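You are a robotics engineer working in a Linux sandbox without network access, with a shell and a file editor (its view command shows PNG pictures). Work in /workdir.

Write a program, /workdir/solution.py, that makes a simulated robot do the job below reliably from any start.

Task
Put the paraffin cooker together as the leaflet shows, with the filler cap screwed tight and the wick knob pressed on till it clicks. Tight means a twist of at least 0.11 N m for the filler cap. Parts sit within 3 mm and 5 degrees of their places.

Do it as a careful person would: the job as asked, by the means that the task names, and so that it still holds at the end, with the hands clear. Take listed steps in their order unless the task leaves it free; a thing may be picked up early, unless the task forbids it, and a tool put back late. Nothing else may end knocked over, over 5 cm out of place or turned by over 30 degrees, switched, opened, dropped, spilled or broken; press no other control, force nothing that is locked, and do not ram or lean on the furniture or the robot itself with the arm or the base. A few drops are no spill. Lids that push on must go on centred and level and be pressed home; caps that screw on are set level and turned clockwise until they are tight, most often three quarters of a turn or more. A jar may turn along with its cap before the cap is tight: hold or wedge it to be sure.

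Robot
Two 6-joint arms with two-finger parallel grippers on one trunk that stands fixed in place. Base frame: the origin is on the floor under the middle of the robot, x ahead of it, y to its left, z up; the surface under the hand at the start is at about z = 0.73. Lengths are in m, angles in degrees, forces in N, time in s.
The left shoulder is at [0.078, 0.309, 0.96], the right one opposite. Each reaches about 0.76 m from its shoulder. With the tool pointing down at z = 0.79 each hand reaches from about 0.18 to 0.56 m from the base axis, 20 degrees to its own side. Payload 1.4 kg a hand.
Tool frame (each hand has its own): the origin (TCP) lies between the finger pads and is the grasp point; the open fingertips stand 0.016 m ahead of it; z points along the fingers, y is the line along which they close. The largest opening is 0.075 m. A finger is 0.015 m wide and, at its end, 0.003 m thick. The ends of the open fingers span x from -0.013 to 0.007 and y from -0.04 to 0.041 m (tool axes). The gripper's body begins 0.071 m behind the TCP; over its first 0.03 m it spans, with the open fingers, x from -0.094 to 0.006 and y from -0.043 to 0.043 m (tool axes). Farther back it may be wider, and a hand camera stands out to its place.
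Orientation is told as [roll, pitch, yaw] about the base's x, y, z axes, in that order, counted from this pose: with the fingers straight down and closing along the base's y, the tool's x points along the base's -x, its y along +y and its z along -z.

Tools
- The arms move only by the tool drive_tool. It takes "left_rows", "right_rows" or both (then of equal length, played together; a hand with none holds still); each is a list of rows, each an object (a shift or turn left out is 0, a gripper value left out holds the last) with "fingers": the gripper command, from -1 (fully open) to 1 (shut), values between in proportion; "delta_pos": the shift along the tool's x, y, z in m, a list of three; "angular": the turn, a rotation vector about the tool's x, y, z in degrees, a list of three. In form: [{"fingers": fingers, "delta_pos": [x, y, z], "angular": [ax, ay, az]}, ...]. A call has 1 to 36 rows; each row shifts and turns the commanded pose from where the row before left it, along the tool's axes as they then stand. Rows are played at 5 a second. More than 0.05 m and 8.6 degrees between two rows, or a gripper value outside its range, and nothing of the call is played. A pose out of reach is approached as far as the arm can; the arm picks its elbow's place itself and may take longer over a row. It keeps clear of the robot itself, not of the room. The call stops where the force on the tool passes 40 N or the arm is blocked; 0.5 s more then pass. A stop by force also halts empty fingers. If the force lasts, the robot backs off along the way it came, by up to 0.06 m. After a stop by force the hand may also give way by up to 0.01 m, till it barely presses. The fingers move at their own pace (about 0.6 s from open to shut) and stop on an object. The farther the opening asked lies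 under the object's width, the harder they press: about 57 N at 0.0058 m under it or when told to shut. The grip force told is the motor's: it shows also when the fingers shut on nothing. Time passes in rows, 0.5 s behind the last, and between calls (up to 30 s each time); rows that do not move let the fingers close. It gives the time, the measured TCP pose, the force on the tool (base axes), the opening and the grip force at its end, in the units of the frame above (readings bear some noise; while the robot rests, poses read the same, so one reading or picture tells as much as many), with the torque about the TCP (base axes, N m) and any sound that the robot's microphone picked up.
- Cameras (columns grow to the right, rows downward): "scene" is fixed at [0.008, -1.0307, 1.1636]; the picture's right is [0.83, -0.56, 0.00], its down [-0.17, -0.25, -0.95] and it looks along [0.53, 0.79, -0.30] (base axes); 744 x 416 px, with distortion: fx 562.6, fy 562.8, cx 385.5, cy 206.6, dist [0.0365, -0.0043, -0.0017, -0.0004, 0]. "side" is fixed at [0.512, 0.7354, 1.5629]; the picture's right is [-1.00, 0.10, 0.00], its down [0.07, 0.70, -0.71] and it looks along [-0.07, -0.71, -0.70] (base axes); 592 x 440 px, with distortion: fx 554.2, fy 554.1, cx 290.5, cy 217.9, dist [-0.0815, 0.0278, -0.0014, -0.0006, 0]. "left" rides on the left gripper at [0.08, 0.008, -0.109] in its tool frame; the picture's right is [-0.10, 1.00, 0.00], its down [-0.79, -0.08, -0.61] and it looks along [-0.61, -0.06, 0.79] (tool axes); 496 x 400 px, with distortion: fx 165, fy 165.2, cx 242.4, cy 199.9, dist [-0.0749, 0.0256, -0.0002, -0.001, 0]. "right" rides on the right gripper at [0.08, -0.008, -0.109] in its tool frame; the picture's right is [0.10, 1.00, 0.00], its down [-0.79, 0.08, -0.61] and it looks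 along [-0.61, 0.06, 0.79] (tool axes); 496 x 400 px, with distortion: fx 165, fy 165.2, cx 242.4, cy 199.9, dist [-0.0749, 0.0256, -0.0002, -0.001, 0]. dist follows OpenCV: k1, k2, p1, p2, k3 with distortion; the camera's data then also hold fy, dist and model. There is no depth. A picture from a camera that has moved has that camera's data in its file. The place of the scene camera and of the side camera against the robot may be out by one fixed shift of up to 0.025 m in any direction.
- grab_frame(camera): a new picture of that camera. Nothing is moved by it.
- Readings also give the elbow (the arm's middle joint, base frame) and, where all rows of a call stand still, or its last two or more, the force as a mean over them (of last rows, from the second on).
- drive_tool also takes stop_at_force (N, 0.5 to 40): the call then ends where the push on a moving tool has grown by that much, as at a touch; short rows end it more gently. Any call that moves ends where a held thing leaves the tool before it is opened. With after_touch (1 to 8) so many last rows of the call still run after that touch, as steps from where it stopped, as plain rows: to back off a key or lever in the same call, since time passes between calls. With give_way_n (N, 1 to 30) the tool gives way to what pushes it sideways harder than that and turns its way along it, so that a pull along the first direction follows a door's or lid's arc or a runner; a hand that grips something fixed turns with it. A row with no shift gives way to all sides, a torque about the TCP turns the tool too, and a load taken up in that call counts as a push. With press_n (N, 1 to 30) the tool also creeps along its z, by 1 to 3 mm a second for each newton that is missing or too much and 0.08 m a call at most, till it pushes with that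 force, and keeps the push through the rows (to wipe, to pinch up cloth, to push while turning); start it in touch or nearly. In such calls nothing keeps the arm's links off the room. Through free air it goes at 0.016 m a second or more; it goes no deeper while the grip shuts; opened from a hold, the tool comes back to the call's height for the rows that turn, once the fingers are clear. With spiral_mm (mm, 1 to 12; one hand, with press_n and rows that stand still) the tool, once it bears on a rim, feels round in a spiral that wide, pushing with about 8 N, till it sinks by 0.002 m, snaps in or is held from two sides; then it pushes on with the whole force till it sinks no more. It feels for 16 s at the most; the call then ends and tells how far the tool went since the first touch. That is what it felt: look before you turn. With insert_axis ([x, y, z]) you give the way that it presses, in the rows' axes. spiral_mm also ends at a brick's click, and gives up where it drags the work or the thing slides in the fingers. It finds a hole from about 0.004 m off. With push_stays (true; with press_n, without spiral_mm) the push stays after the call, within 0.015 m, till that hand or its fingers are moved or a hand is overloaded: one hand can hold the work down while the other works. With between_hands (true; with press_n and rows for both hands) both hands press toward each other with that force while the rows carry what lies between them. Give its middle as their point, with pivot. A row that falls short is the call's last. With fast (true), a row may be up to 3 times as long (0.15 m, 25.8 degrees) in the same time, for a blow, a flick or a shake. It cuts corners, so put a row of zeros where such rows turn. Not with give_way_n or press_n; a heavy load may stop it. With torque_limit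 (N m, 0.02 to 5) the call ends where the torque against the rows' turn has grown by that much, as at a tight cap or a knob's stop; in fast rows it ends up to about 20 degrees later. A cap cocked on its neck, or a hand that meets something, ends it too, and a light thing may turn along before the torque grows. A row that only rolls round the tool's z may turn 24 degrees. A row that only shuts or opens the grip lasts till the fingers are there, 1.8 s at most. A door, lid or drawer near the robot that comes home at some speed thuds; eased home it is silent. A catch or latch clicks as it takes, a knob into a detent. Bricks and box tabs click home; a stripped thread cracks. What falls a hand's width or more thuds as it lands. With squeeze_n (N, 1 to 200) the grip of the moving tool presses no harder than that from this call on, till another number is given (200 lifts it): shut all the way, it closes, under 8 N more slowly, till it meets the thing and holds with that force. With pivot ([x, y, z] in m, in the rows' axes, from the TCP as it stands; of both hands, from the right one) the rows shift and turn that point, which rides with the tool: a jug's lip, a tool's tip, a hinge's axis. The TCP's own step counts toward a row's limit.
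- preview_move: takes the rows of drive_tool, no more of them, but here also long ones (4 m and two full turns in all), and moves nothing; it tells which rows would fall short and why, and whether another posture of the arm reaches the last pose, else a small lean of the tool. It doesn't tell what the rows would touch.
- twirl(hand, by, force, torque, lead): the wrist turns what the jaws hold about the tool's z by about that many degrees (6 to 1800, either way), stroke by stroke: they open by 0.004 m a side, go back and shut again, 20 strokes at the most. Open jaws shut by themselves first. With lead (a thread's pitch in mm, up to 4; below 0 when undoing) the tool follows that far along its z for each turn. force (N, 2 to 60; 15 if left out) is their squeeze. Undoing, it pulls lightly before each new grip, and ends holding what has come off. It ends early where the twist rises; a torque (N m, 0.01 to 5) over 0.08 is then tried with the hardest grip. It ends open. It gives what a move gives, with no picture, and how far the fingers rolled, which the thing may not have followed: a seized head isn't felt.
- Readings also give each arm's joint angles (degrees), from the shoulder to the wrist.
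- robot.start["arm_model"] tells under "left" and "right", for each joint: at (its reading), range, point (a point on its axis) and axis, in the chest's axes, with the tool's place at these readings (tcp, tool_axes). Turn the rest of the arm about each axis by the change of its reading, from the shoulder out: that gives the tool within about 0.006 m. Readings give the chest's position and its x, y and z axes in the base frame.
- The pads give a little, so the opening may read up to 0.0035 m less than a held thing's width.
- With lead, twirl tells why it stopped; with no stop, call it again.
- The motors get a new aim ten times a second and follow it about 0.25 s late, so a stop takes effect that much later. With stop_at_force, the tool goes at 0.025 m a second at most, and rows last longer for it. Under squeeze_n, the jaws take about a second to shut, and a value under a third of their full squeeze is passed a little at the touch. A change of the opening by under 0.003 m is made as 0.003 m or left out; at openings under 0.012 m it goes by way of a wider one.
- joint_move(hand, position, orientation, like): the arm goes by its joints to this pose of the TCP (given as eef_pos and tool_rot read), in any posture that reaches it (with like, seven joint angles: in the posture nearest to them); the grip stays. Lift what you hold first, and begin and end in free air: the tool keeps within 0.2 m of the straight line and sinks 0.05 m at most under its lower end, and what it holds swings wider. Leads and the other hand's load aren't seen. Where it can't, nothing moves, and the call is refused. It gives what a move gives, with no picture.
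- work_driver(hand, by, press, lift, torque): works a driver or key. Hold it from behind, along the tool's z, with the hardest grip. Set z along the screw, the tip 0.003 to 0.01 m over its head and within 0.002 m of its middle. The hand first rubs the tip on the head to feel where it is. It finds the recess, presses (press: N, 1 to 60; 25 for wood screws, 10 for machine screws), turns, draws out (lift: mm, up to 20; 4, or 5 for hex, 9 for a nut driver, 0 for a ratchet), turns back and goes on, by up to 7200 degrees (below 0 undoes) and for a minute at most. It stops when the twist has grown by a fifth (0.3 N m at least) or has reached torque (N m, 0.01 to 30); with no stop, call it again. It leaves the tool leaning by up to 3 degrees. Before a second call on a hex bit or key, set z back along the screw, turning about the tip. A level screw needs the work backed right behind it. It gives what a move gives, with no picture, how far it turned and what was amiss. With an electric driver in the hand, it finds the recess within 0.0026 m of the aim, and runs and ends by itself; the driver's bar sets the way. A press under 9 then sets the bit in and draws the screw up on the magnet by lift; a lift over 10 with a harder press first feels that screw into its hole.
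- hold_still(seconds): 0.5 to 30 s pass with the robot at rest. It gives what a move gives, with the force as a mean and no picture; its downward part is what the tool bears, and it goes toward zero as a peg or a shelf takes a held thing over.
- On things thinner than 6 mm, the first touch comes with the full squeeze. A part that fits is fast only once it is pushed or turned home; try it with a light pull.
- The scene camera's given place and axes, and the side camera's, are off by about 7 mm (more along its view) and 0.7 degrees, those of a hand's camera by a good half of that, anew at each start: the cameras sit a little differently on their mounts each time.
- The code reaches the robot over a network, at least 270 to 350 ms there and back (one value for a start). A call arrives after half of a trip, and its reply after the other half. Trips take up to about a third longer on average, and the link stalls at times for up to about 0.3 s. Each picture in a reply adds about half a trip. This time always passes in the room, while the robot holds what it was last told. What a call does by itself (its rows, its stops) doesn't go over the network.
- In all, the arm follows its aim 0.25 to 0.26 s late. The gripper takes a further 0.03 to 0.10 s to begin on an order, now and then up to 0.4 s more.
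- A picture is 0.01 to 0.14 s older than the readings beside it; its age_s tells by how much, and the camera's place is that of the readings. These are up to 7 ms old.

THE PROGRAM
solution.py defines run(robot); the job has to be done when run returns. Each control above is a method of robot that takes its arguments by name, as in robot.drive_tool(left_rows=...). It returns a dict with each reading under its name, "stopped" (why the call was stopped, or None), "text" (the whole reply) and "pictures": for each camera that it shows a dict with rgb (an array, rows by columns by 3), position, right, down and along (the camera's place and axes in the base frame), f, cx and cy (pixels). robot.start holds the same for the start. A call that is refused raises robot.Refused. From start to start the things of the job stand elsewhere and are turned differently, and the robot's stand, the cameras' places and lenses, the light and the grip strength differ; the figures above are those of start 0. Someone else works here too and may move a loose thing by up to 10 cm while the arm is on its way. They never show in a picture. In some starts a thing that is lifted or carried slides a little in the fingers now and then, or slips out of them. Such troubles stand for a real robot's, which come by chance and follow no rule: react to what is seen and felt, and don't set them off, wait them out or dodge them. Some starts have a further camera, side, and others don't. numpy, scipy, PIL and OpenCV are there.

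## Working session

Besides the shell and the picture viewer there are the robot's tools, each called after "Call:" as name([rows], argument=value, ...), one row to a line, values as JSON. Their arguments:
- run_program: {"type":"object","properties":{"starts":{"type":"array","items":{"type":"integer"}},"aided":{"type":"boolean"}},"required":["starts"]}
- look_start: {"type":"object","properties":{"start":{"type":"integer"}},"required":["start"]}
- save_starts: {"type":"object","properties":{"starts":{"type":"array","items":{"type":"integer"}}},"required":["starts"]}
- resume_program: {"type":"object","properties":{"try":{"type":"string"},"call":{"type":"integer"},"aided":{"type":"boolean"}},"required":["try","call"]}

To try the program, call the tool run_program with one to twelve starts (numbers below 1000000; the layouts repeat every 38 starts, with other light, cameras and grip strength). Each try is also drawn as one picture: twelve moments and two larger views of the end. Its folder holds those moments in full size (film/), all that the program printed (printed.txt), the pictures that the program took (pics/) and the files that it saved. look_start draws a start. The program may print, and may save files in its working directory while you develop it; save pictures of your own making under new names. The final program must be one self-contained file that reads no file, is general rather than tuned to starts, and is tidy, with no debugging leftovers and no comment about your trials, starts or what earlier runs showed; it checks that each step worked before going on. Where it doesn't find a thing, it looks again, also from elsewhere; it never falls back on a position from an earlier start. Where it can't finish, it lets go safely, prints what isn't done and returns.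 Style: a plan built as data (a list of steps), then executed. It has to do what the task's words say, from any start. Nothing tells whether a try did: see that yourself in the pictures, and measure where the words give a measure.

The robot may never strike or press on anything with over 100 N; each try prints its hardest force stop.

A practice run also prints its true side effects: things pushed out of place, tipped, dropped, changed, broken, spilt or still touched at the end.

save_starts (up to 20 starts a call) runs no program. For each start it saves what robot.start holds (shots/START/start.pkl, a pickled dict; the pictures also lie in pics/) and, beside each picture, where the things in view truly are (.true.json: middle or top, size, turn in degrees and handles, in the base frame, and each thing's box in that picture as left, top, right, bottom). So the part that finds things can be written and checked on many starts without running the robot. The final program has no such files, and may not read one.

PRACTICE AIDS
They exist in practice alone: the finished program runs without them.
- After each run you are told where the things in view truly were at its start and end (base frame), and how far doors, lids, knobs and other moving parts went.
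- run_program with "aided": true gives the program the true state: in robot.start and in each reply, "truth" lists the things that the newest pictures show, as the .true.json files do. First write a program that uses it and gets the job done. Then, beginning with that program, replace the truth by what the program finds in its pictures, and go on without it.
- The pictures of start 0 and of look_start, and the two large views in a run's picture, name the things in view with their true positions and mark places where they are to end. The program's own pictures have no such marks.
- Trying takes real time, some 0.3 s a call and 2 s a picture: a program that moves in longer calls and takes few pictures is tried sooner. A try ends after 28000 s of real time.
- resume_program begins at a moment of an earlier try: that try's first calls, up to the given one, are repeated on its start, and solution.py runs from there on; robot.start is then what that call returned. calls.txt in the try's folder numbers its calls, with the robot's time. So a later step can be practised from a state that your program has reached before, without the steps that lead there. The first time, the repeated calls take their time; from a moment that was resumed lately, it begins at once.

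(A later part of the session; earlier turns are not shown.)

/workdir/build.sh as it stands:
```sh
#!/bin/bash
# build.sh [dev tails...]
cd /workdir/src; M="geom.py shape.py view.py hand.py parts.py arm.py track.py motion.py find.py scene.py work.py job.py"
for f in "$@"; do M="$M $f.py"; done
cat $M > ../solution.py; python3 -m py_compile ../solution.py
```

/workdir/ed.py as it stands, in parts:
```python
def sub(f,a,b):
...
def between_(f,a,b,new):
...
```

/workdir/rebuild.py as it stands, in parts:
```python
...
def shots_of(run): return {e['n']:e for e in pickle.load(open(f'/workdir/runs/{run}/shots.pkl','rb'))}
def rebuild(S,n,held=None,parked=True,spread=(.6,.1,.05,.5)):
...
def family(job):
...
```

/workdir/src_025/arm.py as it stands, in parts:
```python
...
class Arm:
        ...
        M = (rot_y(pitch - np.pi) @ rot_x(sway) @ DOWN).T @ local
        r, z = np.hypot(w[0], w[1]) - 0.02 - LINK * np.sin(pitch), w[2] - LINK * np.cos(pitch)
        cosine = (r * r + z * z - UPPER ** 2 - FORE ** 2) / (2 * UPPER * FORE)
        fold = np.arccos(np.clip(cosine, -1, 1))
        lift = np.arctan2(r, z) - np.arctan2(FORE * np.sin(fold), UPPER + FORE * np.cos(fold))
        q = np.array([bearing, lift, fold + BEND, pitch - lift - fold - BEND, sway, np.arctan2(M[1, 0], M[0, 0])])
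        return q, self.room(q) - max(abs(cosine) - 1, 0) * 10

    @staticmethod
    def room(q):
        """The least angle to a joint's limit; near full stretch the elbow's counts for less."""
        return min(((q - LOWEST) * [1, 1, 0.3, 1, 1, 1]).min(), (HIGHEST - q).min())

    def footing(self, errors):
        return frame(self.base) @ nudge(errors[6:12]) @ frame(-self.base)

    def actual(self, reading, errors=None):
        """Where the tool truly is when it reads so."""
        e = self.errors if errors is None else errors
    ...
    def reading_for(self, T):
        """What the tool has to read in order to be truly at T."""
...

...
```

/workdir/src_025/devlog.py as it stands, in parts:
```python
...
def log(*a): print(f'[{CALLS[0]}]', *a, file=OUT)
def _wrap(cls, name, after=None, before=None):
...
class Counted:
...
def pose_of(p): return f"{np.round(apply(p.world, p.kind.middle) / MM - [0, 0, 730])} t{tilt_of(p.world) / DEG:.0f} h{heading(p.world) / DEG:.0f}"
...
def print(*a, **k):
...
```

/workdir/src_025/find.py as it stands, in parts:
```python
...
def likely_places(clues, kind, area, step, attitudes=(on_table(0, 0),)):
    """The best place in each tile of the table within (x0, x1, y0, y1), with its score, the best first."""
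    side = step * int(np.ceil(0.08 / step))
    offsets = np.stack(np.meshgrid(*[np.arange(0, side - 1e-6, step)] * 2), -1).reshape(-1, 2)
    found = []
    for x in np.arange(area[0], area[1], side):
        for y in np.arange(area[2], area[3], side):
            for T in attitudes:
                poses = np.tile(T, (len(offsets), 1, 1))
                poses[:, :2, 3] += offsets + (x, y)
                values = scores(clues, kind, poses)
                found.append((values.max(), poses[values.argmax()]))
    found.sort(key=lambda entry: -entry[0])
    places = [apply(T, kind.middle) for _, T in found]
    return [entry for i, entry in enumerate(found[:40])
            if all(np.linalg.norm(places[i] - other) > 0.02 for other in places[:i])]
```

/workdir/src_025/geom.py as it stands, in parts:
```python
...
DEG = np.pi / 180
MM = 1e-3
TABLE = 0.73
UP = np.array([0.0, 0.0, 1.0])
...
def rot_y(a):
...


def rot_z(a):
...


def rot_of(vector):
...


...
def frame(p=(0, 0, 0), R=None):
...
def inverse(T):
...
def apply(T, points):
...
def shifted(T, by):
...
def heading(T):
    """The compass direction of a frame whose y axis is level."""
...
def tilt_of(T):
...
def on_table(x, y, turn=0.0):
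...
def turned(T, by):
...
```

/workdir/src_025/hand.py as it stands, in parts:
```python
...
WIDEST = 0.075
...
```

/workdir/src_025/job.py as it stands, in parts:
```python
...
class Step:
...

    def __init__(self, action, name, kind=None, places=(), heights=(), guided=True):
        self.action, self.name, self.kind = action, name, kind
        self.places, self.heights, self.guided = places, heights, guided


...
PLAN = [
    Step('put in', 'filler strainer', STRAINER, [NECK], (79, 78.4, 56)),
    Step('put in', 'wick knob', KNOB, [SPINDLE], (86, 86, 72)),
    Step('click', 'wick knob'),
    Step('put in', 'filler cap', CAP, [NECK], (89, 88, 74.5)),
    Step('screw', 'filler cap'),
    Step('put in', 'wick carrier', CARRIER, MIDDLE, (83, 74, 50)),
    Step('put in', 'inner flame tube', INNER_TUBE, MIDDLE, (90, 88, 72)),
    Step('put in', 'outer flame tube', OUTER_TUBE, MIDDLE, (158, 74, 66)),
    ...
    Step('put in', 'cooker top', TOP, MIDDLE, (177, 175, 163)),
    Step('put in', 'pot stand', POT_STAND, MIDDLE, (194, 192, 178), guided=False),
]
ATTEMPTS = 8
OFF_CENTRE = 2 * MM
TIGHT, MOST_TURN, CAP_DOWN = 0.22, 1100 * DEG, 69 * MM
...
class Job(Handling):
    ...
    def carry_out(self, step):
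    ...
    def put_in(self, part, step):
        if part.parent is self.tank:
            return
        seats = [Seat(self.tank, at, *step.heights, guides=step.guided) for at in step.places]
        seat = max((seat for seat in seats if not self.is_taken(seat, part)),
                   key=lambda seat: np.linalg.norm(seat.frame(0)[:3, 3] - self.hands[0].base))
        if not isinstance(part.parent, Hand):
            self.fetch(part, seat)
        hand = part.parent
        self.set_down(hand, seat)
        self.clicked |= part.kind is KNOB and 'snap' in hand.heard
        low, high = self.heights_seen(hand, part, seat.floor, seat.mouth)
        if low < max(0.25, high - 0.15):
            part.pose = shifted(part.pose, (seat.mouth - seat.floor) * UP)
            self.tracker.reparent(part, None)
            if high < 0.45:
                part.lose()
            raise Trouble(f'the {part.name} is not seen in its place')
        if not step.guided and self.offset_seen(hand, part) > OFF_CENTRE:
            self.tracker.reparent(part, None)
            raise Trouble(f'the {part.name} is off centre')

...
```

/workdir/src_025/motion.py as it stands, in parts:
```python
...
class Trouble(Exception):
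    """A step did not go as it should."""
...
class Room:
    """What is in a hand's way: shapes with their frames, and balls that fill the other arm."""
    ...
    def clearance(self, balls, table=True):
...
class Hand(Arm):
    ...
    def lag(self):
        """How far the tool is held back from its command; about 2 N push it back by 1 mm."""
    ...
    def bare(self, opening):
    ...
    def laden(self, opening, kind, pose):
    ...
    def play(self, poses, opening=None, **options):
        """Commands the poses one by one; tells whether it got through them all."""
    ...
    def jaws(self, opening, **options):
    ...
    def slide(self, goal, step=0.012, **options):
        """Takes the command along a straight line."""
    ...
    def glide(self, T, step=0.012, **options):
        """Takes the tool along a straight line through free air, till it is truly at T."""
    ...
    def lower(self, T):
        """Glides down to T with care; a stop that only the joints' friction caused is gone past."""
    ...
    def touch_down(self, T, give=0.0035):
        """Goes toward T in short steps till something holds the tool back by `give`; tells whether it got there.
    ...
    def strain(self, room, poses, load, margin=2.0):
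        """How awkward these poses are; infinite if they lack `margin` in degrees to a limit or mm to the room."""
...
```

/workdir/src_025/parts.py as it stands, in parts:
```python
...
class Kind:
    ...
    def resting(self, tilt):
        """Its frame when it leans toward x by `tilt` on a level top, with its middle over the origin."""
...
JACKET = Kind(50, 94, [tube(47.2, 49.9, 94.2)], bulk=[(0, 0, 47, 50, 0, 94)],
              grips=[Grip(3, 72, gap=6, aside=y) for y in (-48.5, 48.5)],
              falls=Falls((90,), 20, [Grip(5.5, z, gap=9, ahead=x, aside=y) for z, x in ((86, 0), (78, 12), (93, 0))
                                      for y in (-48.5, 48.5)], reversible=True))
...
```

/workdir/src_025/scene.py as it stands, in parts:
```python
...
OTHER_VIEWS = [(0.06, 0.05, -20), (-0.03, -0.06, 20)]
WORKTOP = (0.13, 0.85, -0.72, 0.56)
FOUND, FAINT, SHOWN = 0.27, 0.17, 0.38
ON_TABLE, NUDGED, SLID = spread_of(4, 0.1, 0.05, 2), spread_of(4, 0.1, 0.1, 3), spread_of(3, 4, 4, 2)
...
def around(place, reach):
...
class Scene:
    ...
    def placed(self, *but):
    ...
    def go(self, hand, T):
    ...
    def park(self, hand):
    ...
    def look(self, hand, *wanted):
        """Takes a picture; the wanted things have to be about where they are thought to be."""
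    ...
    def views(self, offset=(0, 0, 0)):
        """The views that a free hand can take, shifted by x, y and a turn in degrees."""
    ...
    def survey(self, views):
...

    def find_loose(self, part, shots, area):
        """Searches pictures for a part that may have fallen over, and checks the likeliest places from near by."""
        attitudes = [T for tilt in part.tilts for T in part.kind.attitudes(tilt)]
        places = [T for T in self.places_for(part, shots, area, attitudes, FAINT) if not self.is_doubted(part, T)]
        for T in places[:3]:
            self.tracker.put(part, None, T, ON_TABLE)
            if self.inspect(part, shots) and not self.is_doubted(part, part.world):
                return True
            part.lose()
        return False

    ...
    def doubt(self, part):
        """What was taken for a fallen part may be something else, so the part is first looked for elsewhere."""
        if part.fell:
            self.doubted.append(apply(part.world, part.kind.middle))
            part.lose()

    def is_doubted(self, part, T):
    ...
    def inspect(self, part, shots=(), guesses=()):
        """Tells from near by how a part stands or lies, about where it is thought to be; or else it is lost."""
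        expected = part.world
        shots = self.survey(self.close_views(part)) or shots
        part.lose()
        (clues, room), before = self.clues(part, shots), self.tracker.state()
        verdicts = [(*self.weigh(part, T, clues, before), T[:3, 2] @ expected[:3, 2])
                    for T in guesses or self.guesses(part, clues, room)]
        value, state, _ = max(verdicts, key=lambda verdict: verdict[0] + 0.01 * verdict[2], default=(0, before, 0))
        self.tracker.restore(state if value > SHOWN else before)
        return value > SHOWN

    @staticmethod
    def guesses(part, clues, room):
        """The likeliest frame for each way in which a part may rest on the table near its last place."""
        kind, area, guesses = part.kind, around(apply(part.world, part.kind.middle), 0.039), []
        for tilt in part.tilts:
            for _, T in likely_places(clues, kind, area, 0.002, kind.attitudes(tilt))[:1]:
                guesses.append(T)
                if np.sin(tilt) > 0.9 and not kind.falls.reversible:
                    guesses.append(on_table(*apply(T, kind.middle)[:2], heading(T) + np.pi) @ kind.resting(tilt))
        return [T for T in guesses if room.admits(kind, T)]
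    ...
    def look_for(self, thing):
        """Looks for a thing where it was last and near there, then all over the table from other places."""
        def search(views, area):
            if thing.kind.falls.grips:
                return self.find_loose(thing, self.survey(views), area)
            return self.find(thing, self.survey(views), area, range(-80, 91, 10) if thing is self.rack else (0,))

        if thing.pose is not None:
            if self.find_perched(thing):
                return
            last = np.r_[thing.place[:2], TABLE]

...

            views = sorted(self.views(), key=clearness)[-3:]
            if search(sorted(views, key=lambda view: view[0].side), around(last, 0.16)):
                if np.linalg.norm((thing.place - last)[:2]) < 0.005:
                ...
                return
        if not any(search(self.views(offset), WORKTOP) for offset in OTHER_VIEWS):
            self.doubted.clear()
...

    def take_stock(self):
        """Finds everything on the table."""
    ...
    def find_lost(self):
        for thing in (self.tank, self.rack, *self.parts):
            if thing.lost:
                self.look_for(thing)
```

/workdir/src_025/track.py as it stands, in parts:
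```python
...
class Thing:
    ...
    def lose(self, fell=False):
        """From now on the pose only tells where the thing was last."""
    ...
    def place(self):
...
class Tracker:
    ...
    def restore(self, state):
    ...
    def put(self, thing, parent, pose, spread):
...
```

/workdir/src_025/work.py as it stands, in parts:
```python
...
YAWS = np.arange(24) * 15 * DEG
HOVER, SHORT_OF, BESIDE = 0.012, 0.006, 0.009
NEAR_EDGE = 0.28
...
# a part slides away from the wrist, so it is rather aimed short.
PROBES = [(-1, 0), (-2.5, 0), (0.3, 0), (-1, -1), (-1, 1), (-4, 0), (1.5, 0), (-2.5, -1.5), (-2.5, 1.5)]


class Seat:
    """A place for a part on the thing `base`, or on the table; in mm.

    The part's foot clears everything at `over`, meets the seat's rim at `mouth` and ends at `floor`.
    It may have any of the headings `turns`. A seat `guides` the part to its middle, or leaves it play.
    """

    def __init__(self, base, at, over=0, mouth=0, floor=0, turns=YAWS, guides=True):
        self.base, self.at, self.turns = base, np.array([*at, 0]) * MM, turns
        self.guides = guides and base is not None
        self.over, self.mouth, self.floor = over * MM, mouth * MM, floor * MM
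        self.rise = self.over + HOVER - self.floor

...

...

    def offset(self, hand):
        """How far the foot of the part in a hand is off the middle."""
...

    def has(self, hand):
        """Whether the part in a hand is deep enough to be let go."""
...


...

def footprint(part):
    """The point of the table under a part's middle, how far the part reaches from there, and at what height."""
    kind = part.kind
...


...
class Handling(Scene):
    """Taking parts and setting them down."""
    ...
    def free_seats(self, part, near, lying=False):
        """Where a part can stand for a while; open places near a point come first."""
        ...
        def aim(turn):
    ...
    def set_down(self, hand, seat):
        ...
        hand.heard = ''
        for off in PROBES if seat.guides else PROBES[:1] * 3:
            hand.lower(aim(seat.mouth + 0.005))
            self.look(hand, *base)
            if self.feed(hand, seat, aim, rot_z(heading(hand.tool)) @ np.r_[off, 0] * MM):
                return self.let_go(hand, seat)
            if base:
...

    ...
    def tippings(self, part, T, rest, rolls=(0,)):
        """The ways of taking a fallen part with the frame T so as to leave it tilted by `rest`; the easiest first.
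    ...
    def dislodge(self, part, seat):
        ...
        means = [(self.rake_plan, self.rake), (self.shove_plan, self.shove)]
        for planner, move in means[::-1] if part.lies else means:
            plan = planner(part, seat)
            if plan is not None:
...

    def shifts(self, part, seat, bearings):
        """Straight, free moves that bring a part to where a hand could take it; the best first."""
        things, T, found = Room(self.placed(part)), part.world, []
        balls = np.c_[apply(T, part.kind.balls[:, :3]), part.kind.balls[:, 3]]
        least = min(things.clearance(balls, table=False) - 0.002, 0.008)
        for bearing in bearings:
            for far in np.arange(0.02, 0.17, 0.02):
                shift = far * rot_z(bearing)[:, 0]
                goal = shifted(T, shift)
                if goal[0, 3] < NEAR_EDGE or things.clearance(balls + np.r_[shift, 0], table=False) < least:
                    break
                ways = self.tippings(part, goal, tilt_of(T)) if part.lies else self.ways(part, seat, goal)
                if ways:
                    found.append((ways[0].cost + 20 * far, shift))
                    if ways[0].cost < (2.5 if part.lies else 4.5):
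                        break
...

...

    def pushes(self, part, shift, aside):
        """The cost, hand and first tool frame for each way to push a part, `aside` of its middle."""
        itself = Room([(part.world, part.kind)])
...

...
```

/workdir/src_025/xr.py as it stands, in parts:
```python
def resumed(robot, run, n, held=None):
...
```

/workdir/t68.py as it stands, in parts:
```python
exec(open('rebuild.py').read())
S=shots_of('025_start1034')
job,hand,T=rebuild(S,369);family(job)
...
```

```bash
cd /workdir && grep -E "HOOK|rim at|Error" runs/027_start1030/out.txt | cut -c1-130; grep -v look runs/027_start1030/out.txt | sed -n 1,12p | cut -c1-100
```

```text
[248] HOOK 180 12 [ 0.   0.  -0.6] True [ 0.3 -1.  80.4] tilt [-0.4  0. ] yaw 30 lag [ 0.8 -0.7  0.9] F [-1.4 -0.5 -1.2] Mz -0.02 
[255] HOOK 180 12 [ 2.2  2.9 -1.6] True [ 1.   0.9 78.9] tilt [-0.3  0.1] yaw 30 lag [-0.7 -1.4  0.4] F [-1.2 -1.1 -0.1] Mz 0.00 o
[262] HOOK 180 12 [-3.5  0.9  0.4] True [-2.1  0.3 81.1] tilt [-0.7 -0.1] yaw 30 lag [ 1.6 -0.6  0.5] F [-0.3 -0.1 -0.5] Mz 0.01 o
[269] HOOK 180 12 [ 3.5 -0.9  0.4] True [ 1.7 -1.5 81.4] tilt [-0.1 -0.2] yaw 30 lag [-0.8 -0.3  0.9] F [-1.4 -0.7 -0.5] Mz 0.03 o
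[276] HOOK 180 12 [-2.2 -2.9 -1.6] True [-0.1 -1.3 79.5] tilt [-0.9 -0.6] yaw 30 lag [2.1 1.1 0.8] F [-1.1  0.1  0.1] Mz -0.02 ope
[284] HOOK 0 12 [ 0.   0.  -0.6] True [ 0.1  0.5 78.6] tilt [ 0.2 -0.2] yaw 30 lag [-0.7  0.  -0.8] F [1.7 0.4 0.1] Mz 0.01 open 3
[291] HOOK 0 12 [ 2.2  2.9 -1.6] True [ 0.9  1.6 77.9] tilt [0.5 0.1] yaw 30 lag [-1.8 -1.3 -0.4] F [ 1.3  1.  -0.9] Mz -0.03 open
[298] HOOK 0 12 [-3.5  0.9  0.4] True [-1.3  1.  80.8] tilt [-0.3  0. ] yaw 30 lag [ 0.9 -0.3  0.4] F [ 1.1  0.5 -0.8] Mz 0.01 ope
[305] HOOK 0 12 [ 3.5 -0.9  0.4] True [ 2.3 -0.8 80.8] tilt [ 0.5 -0.2] yaw 30 lag [-1.5 -0.2  0.4] F [-1.4  0.4  0.6] Mz 0.00 ope
[312] HOOK 0 12 [-2.2 -2.9 -1.6] True [ 0.4 -1.1 78.6] tilt [-0.1 -0.4] yaw 30 lag [1.7 1.1 0.2] F [ 1.6  0.4 -0.3] Mz 0.00 open 3
[320] HOOK 90 12 [ 0.   0.  -0.6] True [ 0.  -0.7 79.9] tilt [-0.2  0.4] yaw 30 lag [ 0.2 -1.2  0.5] F [0.8 0.6 0.2] Mz -0.04 open
[327] HOOK 90 12 [ 2.2  2.9 -1.6] True [ 1.   0.9 79.8] tilt [0.2 0.7] yaw 30 lag [-0.7 -2.   1.5] F [-1.   0.6  0.1] Mz 0.01 open
[334] HOOK 90 12 [-3.5  0.9  0.4] False [ 0.5  0.2 86.8] tilt [-0.8  0.3] yaw 30 lag [ 3.3 -1.3  6.2] F [ 0.  -0.7 13.5] Mz -0.01 
[343] HOOK 90 12 [ 3.5 -0.9  0.4] True [ 2.6 -1.  80.6] tilt [-0.2  0.3] yaw 30 lag [-0.8 -0.6  0.2] F [-0.2  0.1 -1.3] Mz 0.00 op
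[349] HOOK 90 12 [-2.2 -2.9 -1.6] False [-0.6 -1.2 87.5] tilt [-1.9  3.8] yaw 30 lag [ 1.9 -1.4  5.8] F [ 0.7 -0.1 14.2] Mz 0.02 o
[357] HOOK -90 12 [ 0.   0.  -0.6] True [ 2.6  0.6 80.5] tilt [-0.6 -0.3] yaw 30 lag [1.6 1.3 0.9] F [ 2.4  1.  -0.2] Mz 0.02 open
[364] HOOK -90 12 [ 2.2  2.9 -1.6] True [ 2.6  2.1 78.5] tilt [ 0.1 -0.4] yaw 30 lag [ 0.  -0.1  0.1] F [-1.  -1.  -0.7] Mz 0.02 o
[371] HOOK -90 12 [-3.5  0.9  0.4] False [ 0.3  2.3 86.7] tilt [-0.9 -0.5] yaw 30 lag [2.4 1.6 6. ] F [ 0.2 -0.4 14.1] Mz -0.02 op
[378] HOOK -90 12 [ 3.5 -0.9  0.4] True [ 3.7 -1.1 81.4] tilt [ 0.1 -0.1] yaw 30 lag [0.1 0.8 1. ] F [ 1.  -0.2  0.6] Mz 0.04 open
[385] HOOK -90 12 [-2.2 -2.9 -1.6] True [ 2.9  0.5 79.4] tilt [-0.9 -0.9] yaw 30 lag [3.8 3.4 0.7] F [1.1 0.7 0.1] Mz 0.02 open 34
[244]        dip [-7.   0.4  0. ] h 2.2 [-0.5 -0.5  0.8]
[245]        wall [1.3 0.4 0. ] h 2.4 [3.5 0.8 0.9]
[246]        down [1.  0.1 0. ] h -1.0 [3.6 1.1 0.5]
[247]        down [ 1.1 -0.1  0. ] h -4.5 [2.  0.9 0.3]
[248]        down [0.1 1.1 0. ] h -7.0 [ 0.8 -0.7  0.9]
[248] HOOK 180 12 [ 0.   0.  -0.6] True [ 0.3 -1.  80.4] tilt [-0.4  0. ] yaw 30 lag [ 0.8 -0.7  0.9
[251]        dip [-7.6  1.   0. ] h 2.9 [ 0.  -1.   1.4]
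[252]        wall [3.9 0.7 0. ] h 1.4 [1.9 0.1 0.3]
[253]        down [3.9 1.3 0. ] h -0.9 [ 1.8 -0.5  0.9]
[254]        down [3.6 0.9 0. ] h -4.5 [ 0.1 -0.7  0.3]
[255]        down [1.8 1.4 0. ] h -7.5 [-0.7 -1.4  0.4]
[255] HOOK 180 12 [ 2.2  2.9 -1.6] True [ 1.   0.9 78.9] tilt [-0.3  0.1] yaw 30 lag [-0.7 -1.4  0.4
```

```bash
cd /workdir && cat > t69.py <<'E'
import re,glob,collections
C=collections.defaultdict(list)
for r in sorted(glob.glob('runs/02[45]_*')):
    cur=None
    for l in open(r+'/out.txt'):
        m=re.match(r'\[\d+\] == (.*?) t \d+',l)
        if m: cur=re.sub(r' \d','',m.group(1));C[cur].append(0)
        if ' rim ' in l: C[cur][-1]+=1
for k,v in C.items(): print(k,len(v),sorted(x for x in v if x))
E
python t69.py; for r in runs/02[45]_*; do echo -n "${r: -4} "; sed -n '/== put in pot stand/,$p' $r/out.txt | grep -E "take |let_go|offset" | sed 's/tilt.*yaw/yaw/; s/F \[.*//; s/^\[[0-9]*\]//; s/take pot stand//; s/cost.*//' | tr -s ' \n' ' ' | cut -c1-230; echo; done
```

```text
put in filler strainer 24 []
put in wick knob 24 [2]
click wick knob 24 []
put in filler cap 24 [1]
screw filler cap 24 []
put in wick carrier 24 []
put in inner flame tube 24 [1, 1, 1, 1, 1, 1, 2, 2, 2, 2, 3, 3, 3, 5, 18, 72]
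put in outer flame tube 23 [1, 2, 2]
put in burner jacket 23 [18]
put in flame spreader 22 []
put in leg 88 [1, 1, 1]
put in cooker top 22 []
put in pot stand 22 [1]
1012  right lean 28 yaw 0 let_go [ -0.9 0.7 179.6] yaw -0 lag [0.3 0.2 0.6] offset [ 0.5 -0. 14.7] 

1013  right lean 28 yaw 0 let_go [ -0.7 0.4 180.8] yaw 0 lag [ 0.8 -0.9 1.9] offset [-0.6 -0.3 14.9] 

1014  right lean 28 yaw 0 let_go [ -1.3 0.2 179.5] yaw 0 lag [ 1.9 -0.8 0.6] offset [-0.2 -0.6 14.4] 

1015  right lean 42 yaw 0 let_go [ 1.8 0.2 179.2] yaw -180 lag [0.7 0.3 0.1] offset [-1.1 0.5 14.6] 

1016  right lean 28 yaw 0 let_go [ -0.3 0.4 180.5] yaw 0 lag [ 0. -0.1 1.5] offset [-0.2 1.2 14.8] 

1017  right lean 28 yaw 0 let_go [ -1.4 0.9 180.3] yaw -0 lag [-0.2 0. 1.4] offset [-0.1 1.2 14.9] 

1018  right lean 35 yaw 0 let_go [ -0.6 -0.1 180.1] yaw 0 lag [-0.7 -0.3 1.2] offset [ 0.1 1. 15. ] 

1019  right lean 28 yaw 0 let_go [ -1.2 0.4 179.2] yaw -0 lag [0.5 0.5 0.3] offset [-0.8 0.2 14.3] 

1020  right lean 28 yaw 0 let_go [ -0.9 -0.4 179.7] yaw -0 lag [ 0.1 -0.1 0.6] offset [-0.4 1.2 14.8] 

1021  right lean 35 yaw 0 let_go [ -0.3 0.5 179.8] yaw 0 lag [0.4 1.2 0.9] offset [ 0.6 1.4 14.9] 

1022  right lean 20 yaw 0 let_go [ -0.5 -0.7 178.8] yaw -0 lag [ 1.4 0. -0.1] offset [-1.1 -3.9 15.6] right lean 20 yaw 0 let_go [ 1.2 0.3 179. ] yaw 0 lag [ 0.1 0.7 -0. ] offset [-1.5 1.1 15. ] 

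1023  right lean 28 yaw 0 let_go [ -1. 0. 179.8] yaw -0 lag [1.2 0.1 0.9] offset [ 0.1 0.7 14.6] 

1024  right lean 28 yaw 0 let_go [ -1.3 -0.4 179.2] yaw -0 lag [ 0.9 -1. 0.4] offset [-1.7 0.6 14.8] 

1025  right lean 28 yaw 0 let_go [ -0.7 -0.3 179.9] yaw -0 lag [-0.1 0.4 1. ] offset [-1.1 0.1 14.9] 

1026  right lean 42 yaw 0 let_go [ -0. -0. 180.7] yaw -0 lag [2. 0.4 1.5] offset [ 1.9 -0.4 14.2] 

1027  right lean 28 yaw 0 right lean 28 yaw 0 let_go [ 0.5 0.2 180. ] yaw 0 lag [ 3.1 -0. 0.8] offset [ 0.5 0.6 14.3] 

1028  right lean 28 yaw 0 let_go [ 0.4 1.2 179.7] yaw -0 lag [2.4 1.3 0.3] offset [ 1. 1.2 15. ] 

1029  right lean 28 yaw 0 let_go [ 0. 0.8 180.2] yaw 0 lag [ 1.3 -0. 1. ] offset [ 1.8 0.6 14.7] 

1030 
1031  right lean 28 yaw 0 right lean 28 yaw 0 let_go [ -0.9 -0.4 179.1] yaw 0 lag [0.8 0.1 0.1] offset [ 0.2 -0.4 14.8] 

1032  right lean 20 yaw 0 let_go [ -1. 0.9 178.8] yaw -0 lag [ 1.3 -0.3 -0.1] offset [-0.2 1.4 15.2] 

1033  right lean 28 yaw 0 let_go [ 0.8 1.9 179.6] yaw -0 lag [2.7 1.6 0.4] offset [ 1.1 1.4 14.9] 

1034 
1035  right lean 35 yaw 0 let_go [ -0.4 0.8 179.5] yaw -0 lag [0.5 0.3 0.4] offset [-0.7 1.4 14.3] 
```

```bash
cd /workdir && grep -h "inspect.*True" runs/0{19,20,21,22,23,24,25}_*/out.txt | python -c "
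import sys,re,collections
import numpy as np
C=collections.defaultdict(list)
for l in sys.stdin:
    m=re.search(r'inspect (.*?) True (.*?) \[(.*?)\] t(\d+) h\S+ (.*)',l)
    v=max(float(x.split('/')[0]) for x in m.group(2).split());tag=''
    t=re.search(r'true \[(.*?)\]',m.group(5))
    if t: tag='+' if np.linalg.norm(np.array(t.group(1).split(),float)-np.array(m.group(3).split(),float))<15 else '!'
    C[re.sub(r' \d','',m.group(1))].append(f'{v:.2f}{tag}'[1:])
for k,v in C.items(): print(k,' '.join(sorted(v))[:330])
"; grep -n "class Thing" -A48 src/track.py
```

```text
outer flame tube .50+ .55+ .59 .64+ .65
leg .41 .48 .53! .54+ .58
flame spreader .52+ .54+ .55+ .56+ .57+
burner jacket .39 .39 .39 .40 .43 .51+ .52+ .53+ .54+ .55+ .55+ .60 .60+ .60+ .61 .61 .62+ .62+ .62+ .64+
wick carrier .53 .54 .56 .56 .68 .70+ .70+ .71+ .75+
filler strainer .38+ .40! .40! .47+ .50+ .51+ .55+ .58+ .58+ .62+ .62+ .63+ .64 .64+ .66+
wick knob .43! .49 .50 .51+ .52+ .53+ .55+ .59+ .60 .60+ .60+ .60+ .61 .61+ .62 .62+ .66+ .68 .71+ .71+ .73+ .75 .77
filler cap .42+ .45+ .52+ .55+ .55+ .56+ .59+ .60+ .60+ .61+ .61+ .61+ .61+ .61+ .61+ .61+ .61+ .61+ .61+ .61+ .61+ .61+ .61+ .61+ .61+ .61+ .61+ .62+ .62+ .62+ .62+ .62+ .62+ .62+ .62+ .62+ .62+ .62+ .62+ .62+ .62+ .66+ .69+ .71+ .72+ .72+ .72+ .74+ .74+
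inner flame tube .47+ .49+ .56 .56+ .57+ .58 .60+ .61 .62+ .62+ .66+
17:class Thing:
18-    """A rigid thing; its pose is told in its parent: an arm's tool, another thing, or the base.
19-
20-    `perches` are the places above the table that it was last taken from or brought to.
21-    """
22-
23-    def __init__(self, name, kind):
24-        self.name, self.kind = name, kind
25-        self.parent = self.pose = self.slots = None
26-        self.lost, self.fell, self.perches = True, False, []
27-
28-    def lose(self, fell=False):
29-        """From now on the pose only tells where the thing was last."""
30-        self.parent, self.pose, self.lost = None, self.world, True
31-        self.fell |= fell
32-
33-    @property
34-    def world(self):
35-        if self.parent is None:
36-            return self.pose
37-        return (self.parent.tool if isinstance(self.parent, Arm) else self.parent.world) @ self.pose
38-
39-    @property
40-    def place(self):
41-        return self.world[:3, 3]
42-
43-    @property
44-    def lies(self):
45-        return tilt_of(self.world) > 30 * DEG
46-
47-    @property
48-    def crest(self):
49-        """How high it reaches over the table."""
50-        return apply(self.world, self.kind.balls[:, :3])[:, 2].max() - TABLE
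51-
52-    @property
53-    def tilts(self):
54-        """The tilts that it may have; only a fall turns it right over."""
55-        return [tilt for tilt in self.kind.falls.tilts if self.fell or tilt < 170 * DEG]
56-
57-    def doubt(self, spread, about):
58-        """The covariance in the thing's frame for a spread in level axes through one of its points."""
59-        A = adjoint(frame(about, self.world[:3, :3].T))
60-        return A @ np.diag(spread ** 2) @ A.T
61-
62-
63-class Shot:
64-    """A hand camera's picture with the readings that go with it."""
65-
```

```bash
cd /workdir && cat ed.py && cat > e13.py <<'E'
from ed import *
sub('track', """    `perches` are the places above the table that it was last taken from or brought to.
""", """    `perches` are the places above the table that it was last taken from or brought to, and
    `evidence` tells how well it was shown when it was last inspected.
""")
sub('track', "self.lost, self.fell, self.perches = True, False, []", "self.lost, self.fell, self.perches, self.evidence = True, False, [], 0")
sub('scene', "FOUND, FAINT, SHOWN = 0.27, 0.17, 0.38", "FOUND, FAINT, SHOWN, CLEARLY = 0.27, 0.17, 0.38, 0.47")
sub('scene', "def find_loose(self, part, shots, area):", "def find_loose(self, part, shots, area, least):")
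sub('scene', "if self.inspect(part, shots) and not self.is_doubted(part, part.world):", "if self.inspect(part, shots) and part.evidence > least and not self.is_doubted(part, part.world):")
sub('scene', '''        """What was taken for a fallen part may be something else, so the part is first looked for elsewhere."""
        if part.fell:
            self.doubted.append(apply(part.world, part.kind.middle))
            part.lose()
''', '''        """A fallen part is looked for anew; if it was shown but faintly, that is first done elsewhere."""
        if part.fell:
            if part.evidence < CLEARLY:
                self.doubted.append(apply(part.world, part.kind.middle))
            part.lose()
''')
sub('scene', '''        self.tracker.restore(state if value > SHOWN else before)
        return value > SHOWN
''', '''        self.tracker.restore(state if value > SHOWN else before)
        part.evidence = value
        return value > SHOWN

    def lose_pushed(self, part):
        """Loose parts that were where a fallen part is now must have been pushed away."""
        room = Room([(part.world, part.kind)])
        for other in self.parts:
            if other is not part and other.parent is None and not other.lost:
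                if room.clearance(other.balls, table=False) < -0.002:
                    other.lose(fell=True)
''')
sub('scene', '''        def search(views, area):
            if thing.kind.falls.grips:
                return self.find_loose(thing, self.survey(views), area)
''', '''        def search(views, area, least):
            if thing.kind.falls.grips:
                return self.find_loose(thing, self.survey(views), area, least)
''')
sub('scene', "around(last, 0.16)):", "around(last, 0.16), SHOWN):")
sub('scene', """        if not any(search(self.views(offset), WORKTOP) for offset in OTHER_VIEWS):""",
 """        if not any(search(self.views(offset), WORKTOP, least) for offset, least in zip(OTHER_VIEWS, (CLEARLY, SHOWN))):""")
sub('scene', """            if thing.lost:
                self.look_for(thing)
""", """            if thing.lost:
                self.look_for(thing)
                if thing.fell and thing.evidence > CLEARLY:
                    self.lose_pushed(thing)
        for part in self.parts:
            if part.lost:
                self.look_for(part)
""")
sub('track', '''    @property
    def crest(self):
        """How high it reaches over the table."""
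        return apply(self.world, self.kind.balls[:, :3])[:, 2].max() - TABLE
''', '''    @property
    def balls(self):
        return np.c_[apply(self.world, self.kind.balls[:, :3]), self.kind.balls[:, 3]]

    @property
    def crest(self):
        """How high it reaches over the table."""
        return self.balls[:, 2].max() - TABLE
''')
# hooking
sub('work', """(-2.5, -1.5), (-2.5, 1.5)]
""", """(-2.5, -1.5), (-2.5, 1.5)]
# The way into a snug seat: the foot's height over the mouth and its place along the push (mm), and the tilt (degrees).
HOOK = [(9, -8, 12), (1, -8, 12), (0.5, 6, 12), (-2, 6, 8), (-5, 4, 3), (-8, 1, 0)]
""")
sub('work', """    It may have any of the headings `turns`. A seat `guides` the part to its middle, or leaves it play.
    \"\"\"

    def __init__(self, base, at, over=0, mouth=0, floor=0, turns=YAWS, guides=True):
        self.base, self.at, self.turns = base, np.array([*at, 0]) * MM, turns
        self.guides = guides and base is not None
""", """    It may have any of the headings `turns`. The `fit` is 'loose' if the seat does not guide the part
    to its middle, 'plain' if it does, and 'snug' if it takes the part only just.
    \"\"\"

    def __init__(self, base, at, over=0, mouth=0, floor=0, turns=YAWS, fit='plain'):
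        self.base, self.at, self.turns, self.fit = base, np.array([*at, 0]) * MM, turns, fit
        self.guides = fit != 'loose' and base is not None
""")
sub('work', """        for off in PROBES if seat.guides else PROBES[:1] * 3:
            hand.lower(aim(seat.mouth + 0.005))
            self.look(hand, *base)
            if self.feed(hand, seat, aim, rot_z(heading(hand.tool)) @ np.r_[off, 0] * MM):
""", """        for enter, aside in self.entries(hand, seat, aim):
            hand.lower(aim(seat.mouth + 0.005))
            self.look(hand, *base)
            if enter(hand, seat, aim, aside):
""")
sub('work', '''    @staticmethod
    def feed(hand, seat, aim, off):
''', '''    def entries(self, hand, seat, aim):
        """The moves by which the held part is to be tried in its seat, each with its direction or offset."""
        axes, room, load = rot_z(heading(hand.tool)), self.room(hand), hand.bare(hand.opening)
        hooks = [(self.hook, push) for push in (-axes[:, 0], axes[:, 0])
                 if seat.fit == 'snug' and np.isfinite(hand.strain(room, hooking(seat, aim, push), load, 1))]
        feeds = [(self.feed, axes @ np.r_[off, 0] * MM) for off in (PROBES if seat.guides else PROBES[:1] * 3)]
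        return hooks + feeds[:1] + hooks + feeds[1:]

    @staticmethod
    def hook(hand, seat, aim, push):
        """Dips one edge of the tilted part into its seat, draws it against the wall, which centres it, and rights it.

        Tells whether it went in.
        """
        start, *poses = hooking(seat, aim, push)
        hand.glide(start, step=0.006)
        for count, pose in enumerate(poses):
            if not hand.slide(hand.reading_for(pose), 0.003) or hand.lag[2] > (0.005 if count > 2 else 0.008):
                return False
        if seat.height(hand) < seat.mouth - 0.004 and np.linalg.norm(seat.offset(hand)) < BESIDE:
            hand.touch_down(shifted(aim(seat.floor - 0.005), np.clip(seat.offset(hand), -0.003, 0.003)), 0.007)
        return seat.has(hand)

    @staticmethod
    def feed(hand, seat, aim, off):
''')
sub('work', '''def footprint(part):
''', '''def hooking(seat, aim, push):
    """The tool's frames that hook a part into its seat, pushing in a level direction."""
    poses = []
    for height, along, tilt in np.multiply(HOOK, [MM, MM, DEG]):
        foot = seat.frame(seat.mouth + height)[:3, 3]
        tilting = frame(foot + along * push, rot_of(tilt * np.cross(UP, push))) @ frame(-foot)
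        poses.append(tilting @ aim(seat.mouth + height))
    return poses


def footprint(part):
''')
sub('job', """    def __init__(self, action, name, kind=None, places=(), heights=(), guided=True):
        self.action, self.name, self.kind = action, name, kind
        self.places, self.heights, self.guided = places, heights, guided""", """    def __init__(self, action, name, kind=None, places=(), heights=(), fit='plain'):
        self.action, self.name, self.kind = action, name, kind
        self.places, self.heights, self.fit = places, heights, fit""")
sub('job', "(90, 88, 72)),", "(90, 88, 72), fit='snug'),")
sub('job', "guided=False),", "fit='loose'),")
sub('job', "guides=step.guided)", "fit=step.fit)")
sub('job', "if not step.guided and", "if not seat.guides and")
sub('job', "OFF_CENTRE = 2 * MM", "OFF_CENTRE = 1.8 * MM")
# turning shove
sub('work', """        for planner, move in means[::-1] if part.lies else means:
""", """        for planner, move in [*means[::-1], (self.swivel_plan, self.shove)] if part.lies else means:
""")
sub('work', """        things, T, found = Room(self.placed(part)), part.world, []
        balls = np.c_[apply(T, part.kind.balls[:, :3]), part.kind.balls[:, 3]]
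        least = min(things.clearance(balls, table=False) - 0.002, 0.008)
        for bearing in bearings:
            for far in np.arange(0.02, 0.17, 0.02):
                shift = far * rot_z(bearing)[:, 0]
                goal = shifted(T, shift)
                if goal[0, 3] < NEAR_EDGE or things.clearance(balls + np.r_[shift, 0], table=False) < least:
                    break
                ways = self.tippings(part, goal, tilt_of(T)) if part.lies else self.ways(part, seat, goal)
                if ways:
                    found.append((ways[0].cost + 20 * far, shift))
""", """        found = []
        for bearing in bearings:
            for shift in self.free_shifts(part, bearing):
                goal = shifted(part.world, shift)
                ways = self.tippings(part, goal, tilt_of(goal)) if part.lies else self.ways(part, seat, goal)
                if ways:
                    found.append((ways[0].cost + 20 * np.linalg.norm(shift), shift))
""")
sub('work', '''    def shifts(self, part, seat, bearings):
''', '''    def free_shifts(self, part, bearing):
        """Ever longer moves of a part in one direction, as far as the table is free."""
        things, balls = Room(self.placed(part)), part.balls
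        least = min(things.clearance(balls, table=False) - 0.002, 0.008)
        for shift in np.outer(np.arange(0.02, 0.17, 0.02), rot_z(bearing)[:, 0]):
            if part.place[0] + shift[0] < NEAR_EDGE or things.clearance(balls + np.r_[shift, 0], table=False) < least:
                break
            yield shift

    def shifts(self, part, seat, bearings):
''')
sub('work', '''    def pushes(self, part, shift, aside):
''', '''    def swivel_plan(self, part, _):
        """Like `shove_plan`, for a push along one side of a lying part, which turns it."""
        shifts = [shift for bearing in heading(part.world) + YAWS[::12]
                  for shift in list(self.free_shifts(part, bearing))[2:3]]
        plans = [(cost, shift, hand, start) for shift in shifts for side in (0.8, -0.8)
                 for cost, hand, start in self.pushes(part, shift, side * part.kind.radius) if np.isfinite(cost)]
        return min(plans, key=lambda plan: plan[0])[1:] if plans else None

    def pushes(self, part, shift, aside):
''')
E
python e13.py && grep -n "guided\|guides" src/*.py | grep -v "^src/x" | cut -c1-150; awk 'length>120{print FILENAME": "FNR}' src/{track,scene,work,job}.py
```

```text
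def sub(f,a,b):
    p=f'/workdir/src/{f}.py';s=open(p).read(); assert s.count(a)==1,(f,s.count(a),a); open(p,'w').write(s.replace(a,b))
def between_(f,a,b,new):
    p=f'/workdir/src/{f}.py';s=open(p).read(); i=s.index(a); j=s.index(b,i) if b else len(s); open(p,'w').write(s[:i]+new+s[j:])
src/job.py:97:        if not seat.guides and self.offset_seen(hand, part) > OFF_CENTRE:
src/work.py:27:        self.guides = fit != 'loose' and base is not None
src/work.py:269:        feeds = [(self.feed, axes @ np.r_[off, 0] * MM) for off in (PROBES if seat.guides else PROBES[:1] * 3)]
src/work.py:291:        stops = seat.mouth + np.r_[4, 3, 2, 1] * MM if seat.guides else seat.floor + np.r_[15, 9, 5, 4, 3] * MM
src/work.py:295:        if not seat.guides:
```

```bash
cd /workdir && cat > t70.py <<'E'
exec(open('rebuild.py').read())
S=shots_of('025_start1034')
job,hand,T=rebuild(S,369);family(job)
j=T['burner jacket']
job.tracker.put(j,None,on_table(.389,-.444,146*DEG)@JACKET.resting(90*DEG),ON_TABLE);j.fell=True
job.lose_pushed(j);print([t.name for t in job.parts if t.lost])
job.tracker.put(T['flame spreader'],None,on_table(.371,-.516),ON_TABLE)
job.lose_pushed(j);print([t.name for t in job.parts if t.lost])
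seat=Seat(job.tank,(0,0),158,75,66)
t=time.time();p=job.swivel_plan(j,seat);print(p[0],p[1].name,p[2],time.time()-t)
for x,y in ((.43,-.475),(.39,-.444),(.45,-.56)):
  o=[]
  for h in range(0,180,15):
    W=on_table(x,y,h*DEG)@JACKET.resting(90*DEG)
    w=job.tippings(j,W,np.pi/2);o.append(f"{h}:{w and round(w[0].cost,1)}")
  print(x,y,*o)
E
OMP_NUM_THREADS=1 python t70.py
```

```text
[]
[]
[-0.05  0.03  0.  ] right [[-0.83  0.56  0.    0.46]
 [ 0.56  0.83  0.   -0.45]
 [ 0.    0.   -1.    0.75]
 [ 0.    0.    0.    1.  ]] 0.7772200107574463
0.43 -0.475 0:[] 15:[] 30:7.6 45:4.5 60:3.9 75:3.9 90:3.9 105:4.7 120:[] 135:[] 150:[] 165:[]
0.39 -0.444 0:[] 15:6.7 30:4.6 45:3.9 60:3.8 75:3.7 90:3.8 105:4.2 120:[] 135:[] 150:[] 165:[]
0.45 -0.56 0:[] 15:[] 30:[] 45:5.4 60:4.1 75:4.0 90:4.4 105:[] 120:[] 135:[] 150:[] 165:[]
```

```bash
cd /workdir && cat > e14.py <<'E'
from ed import *
between_('work', "    def swivel_plan(", "    def pushes(", '''    def swivel_plan(self, part, _):
        """Like `shove_plan`, for a push along one side of a lying part, which turns it by about a radian."""
        middle, plans = apply(part.world, part.kind.middle), []
        for bearing, side in itertools.product(heading(part.world) + YAWS[::12], (1, -1)):
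            for shift in list(self.free_shifts(part, bearing))[1:4][-1:]:
                turned_to = frame(middle + shift / 2, rot_z(-side * 0.9)) @ frame(-middle) @ part.world
                in_vain = not self.tippings(part, turned_to, tilt_of(turned_to))
                plans += [(cost + 20 * in_vain, shift, hand, start) for cost, hand, start
                          in self.pushes(part, shift, 0.8 * side * part.kind.radius) if np.isfinite(cost)]
        return min(plans, key=lambda plan: plan[0])[1:] if plans else None

''')
between_('scene', "    def lose_pushed(", "    @staticmethod\n    def guesses", '''    def lose_pushed(self, part):
        """Loose parts that stood where a fallen part lies now must have been pushed away."""
        for other in self.parts:
            if other is not part and other.parent is None and not other.lost:
                x, y, z = apply(inverse(part.world), other.balls[:, :3]).T
                if np.any((np.hypot(x, y) < part.kind.radius - 0.004) & (z > 0.004) & (z < part.kind.height - 0.004)):
                    other.lose(fell=True)

''')
sub('scene', "if thing.fell and thing.evidence > CLEARLY:", "if thing.lies and thing.evidence > CLEARLY:")
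E
python e14.py; OMP_NUM_THREADS=1 python t70.py | head -6
cat > src/x9.py <<'E'
@experiment
def run(robot):
    job, T = resumed(robot, '025_start1034', 350)
    j = T['burner jacket']; j.lose(fell=True)
    job.table = ConvexHull([t.place[:2] for t in job.parts if t.pose is not None] + [(.3, -.45), (.3, .35)]).equations
    for step in PLAN[8:10]: job.carry_out(step)
E
./build.sh devlog xr x9; sed -n 354,357p runs/025_start1034/calls.txt
```

```text
['flame spreader']
[]
[-0.07  0.04  0.  ] right [[-0.83  0.56  0.    0.46]
 [ 0.56  0.83  0.   -0.45]
 [ 0.    0.   -1.    0.75]
 [ 0.    0.    0.    1.  ]] 3.59968638420105
354 663.4 s drive_tool
355 665.8 s drive_tool
356 667.9 s drive_tool
357 670.5 s drive_tool
```

```bash
cd /workdir && cat > src/x9.py <<'E'
RNG = np.random.default_rng(); DROPS = {'burner jacket': 1}
ATTEMPTS = 4; STATE['most'] = 480
_sd = Handling.set_down
def _drop(self, hand, seat):
    p = hand.held
    if seat.base is self.tank and DROPS.get(p.name, 0) > 0:
        DROPS[p.name] -= 1
        seats = self.free_seats(p, p.place, True)[:20]; room = self.room(hand)
        for k in range(9000):
            s = seats[RNG.integers(len(seats))]; tilt = RNG.uniform(60, 100) * DEG
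            radial = np.arctan2(*(s.at - hand.base)[1::-1]) + RNG.integers(2) * np.pi + RNG.uniform(-1, 1) * (0.35 + k / 7000)
            T = turned(s.frame(p.kind.size + RNG.uniform(0.0, 0.04)), radial) @ frame(R=rot_y(tilt) @ rot_z(RNG.uniform(0, 6.3))) @ frame(-p.kind.middle) @ inverse(p.pose)
            if np.isfinite(hand.strain(room, [T], hand.laden(0.075, p.kind, p.pose), 5)):
                try: self.park(self.other(hand)); self.go(hand, T)
                except NoWay: continue
                break
        log(' DROP', p.name, k, pose_of(p))
        hand.jaws(min(hand.opening + 0.03, WIDEST)); hand.held = None; p.lose(fell=True)
        hand.glide(hand.tool @ frame(-0.04 * UP))
        raise Trouble('dropped on purpose')
    return _sd(self, hand, seat)
Handling.set_down = _drop
_wrap(Handling, 'swivel_plan', after=lambda s, r, p, *a: log(' tip swivel', r and r[0] / MM, pose_of(p)))
@experiment
def run(robot):
    job = Job(Counted(robot)); job.take_stock()
    for step in (PLAN[5], PLAN[6], PLAN[8]):
        try: job.carry_out(step)
        except Trouble as t: log('FAILED', step.name, t)
E
./build.sh devlog xr x9
```

```text
(no output)
```

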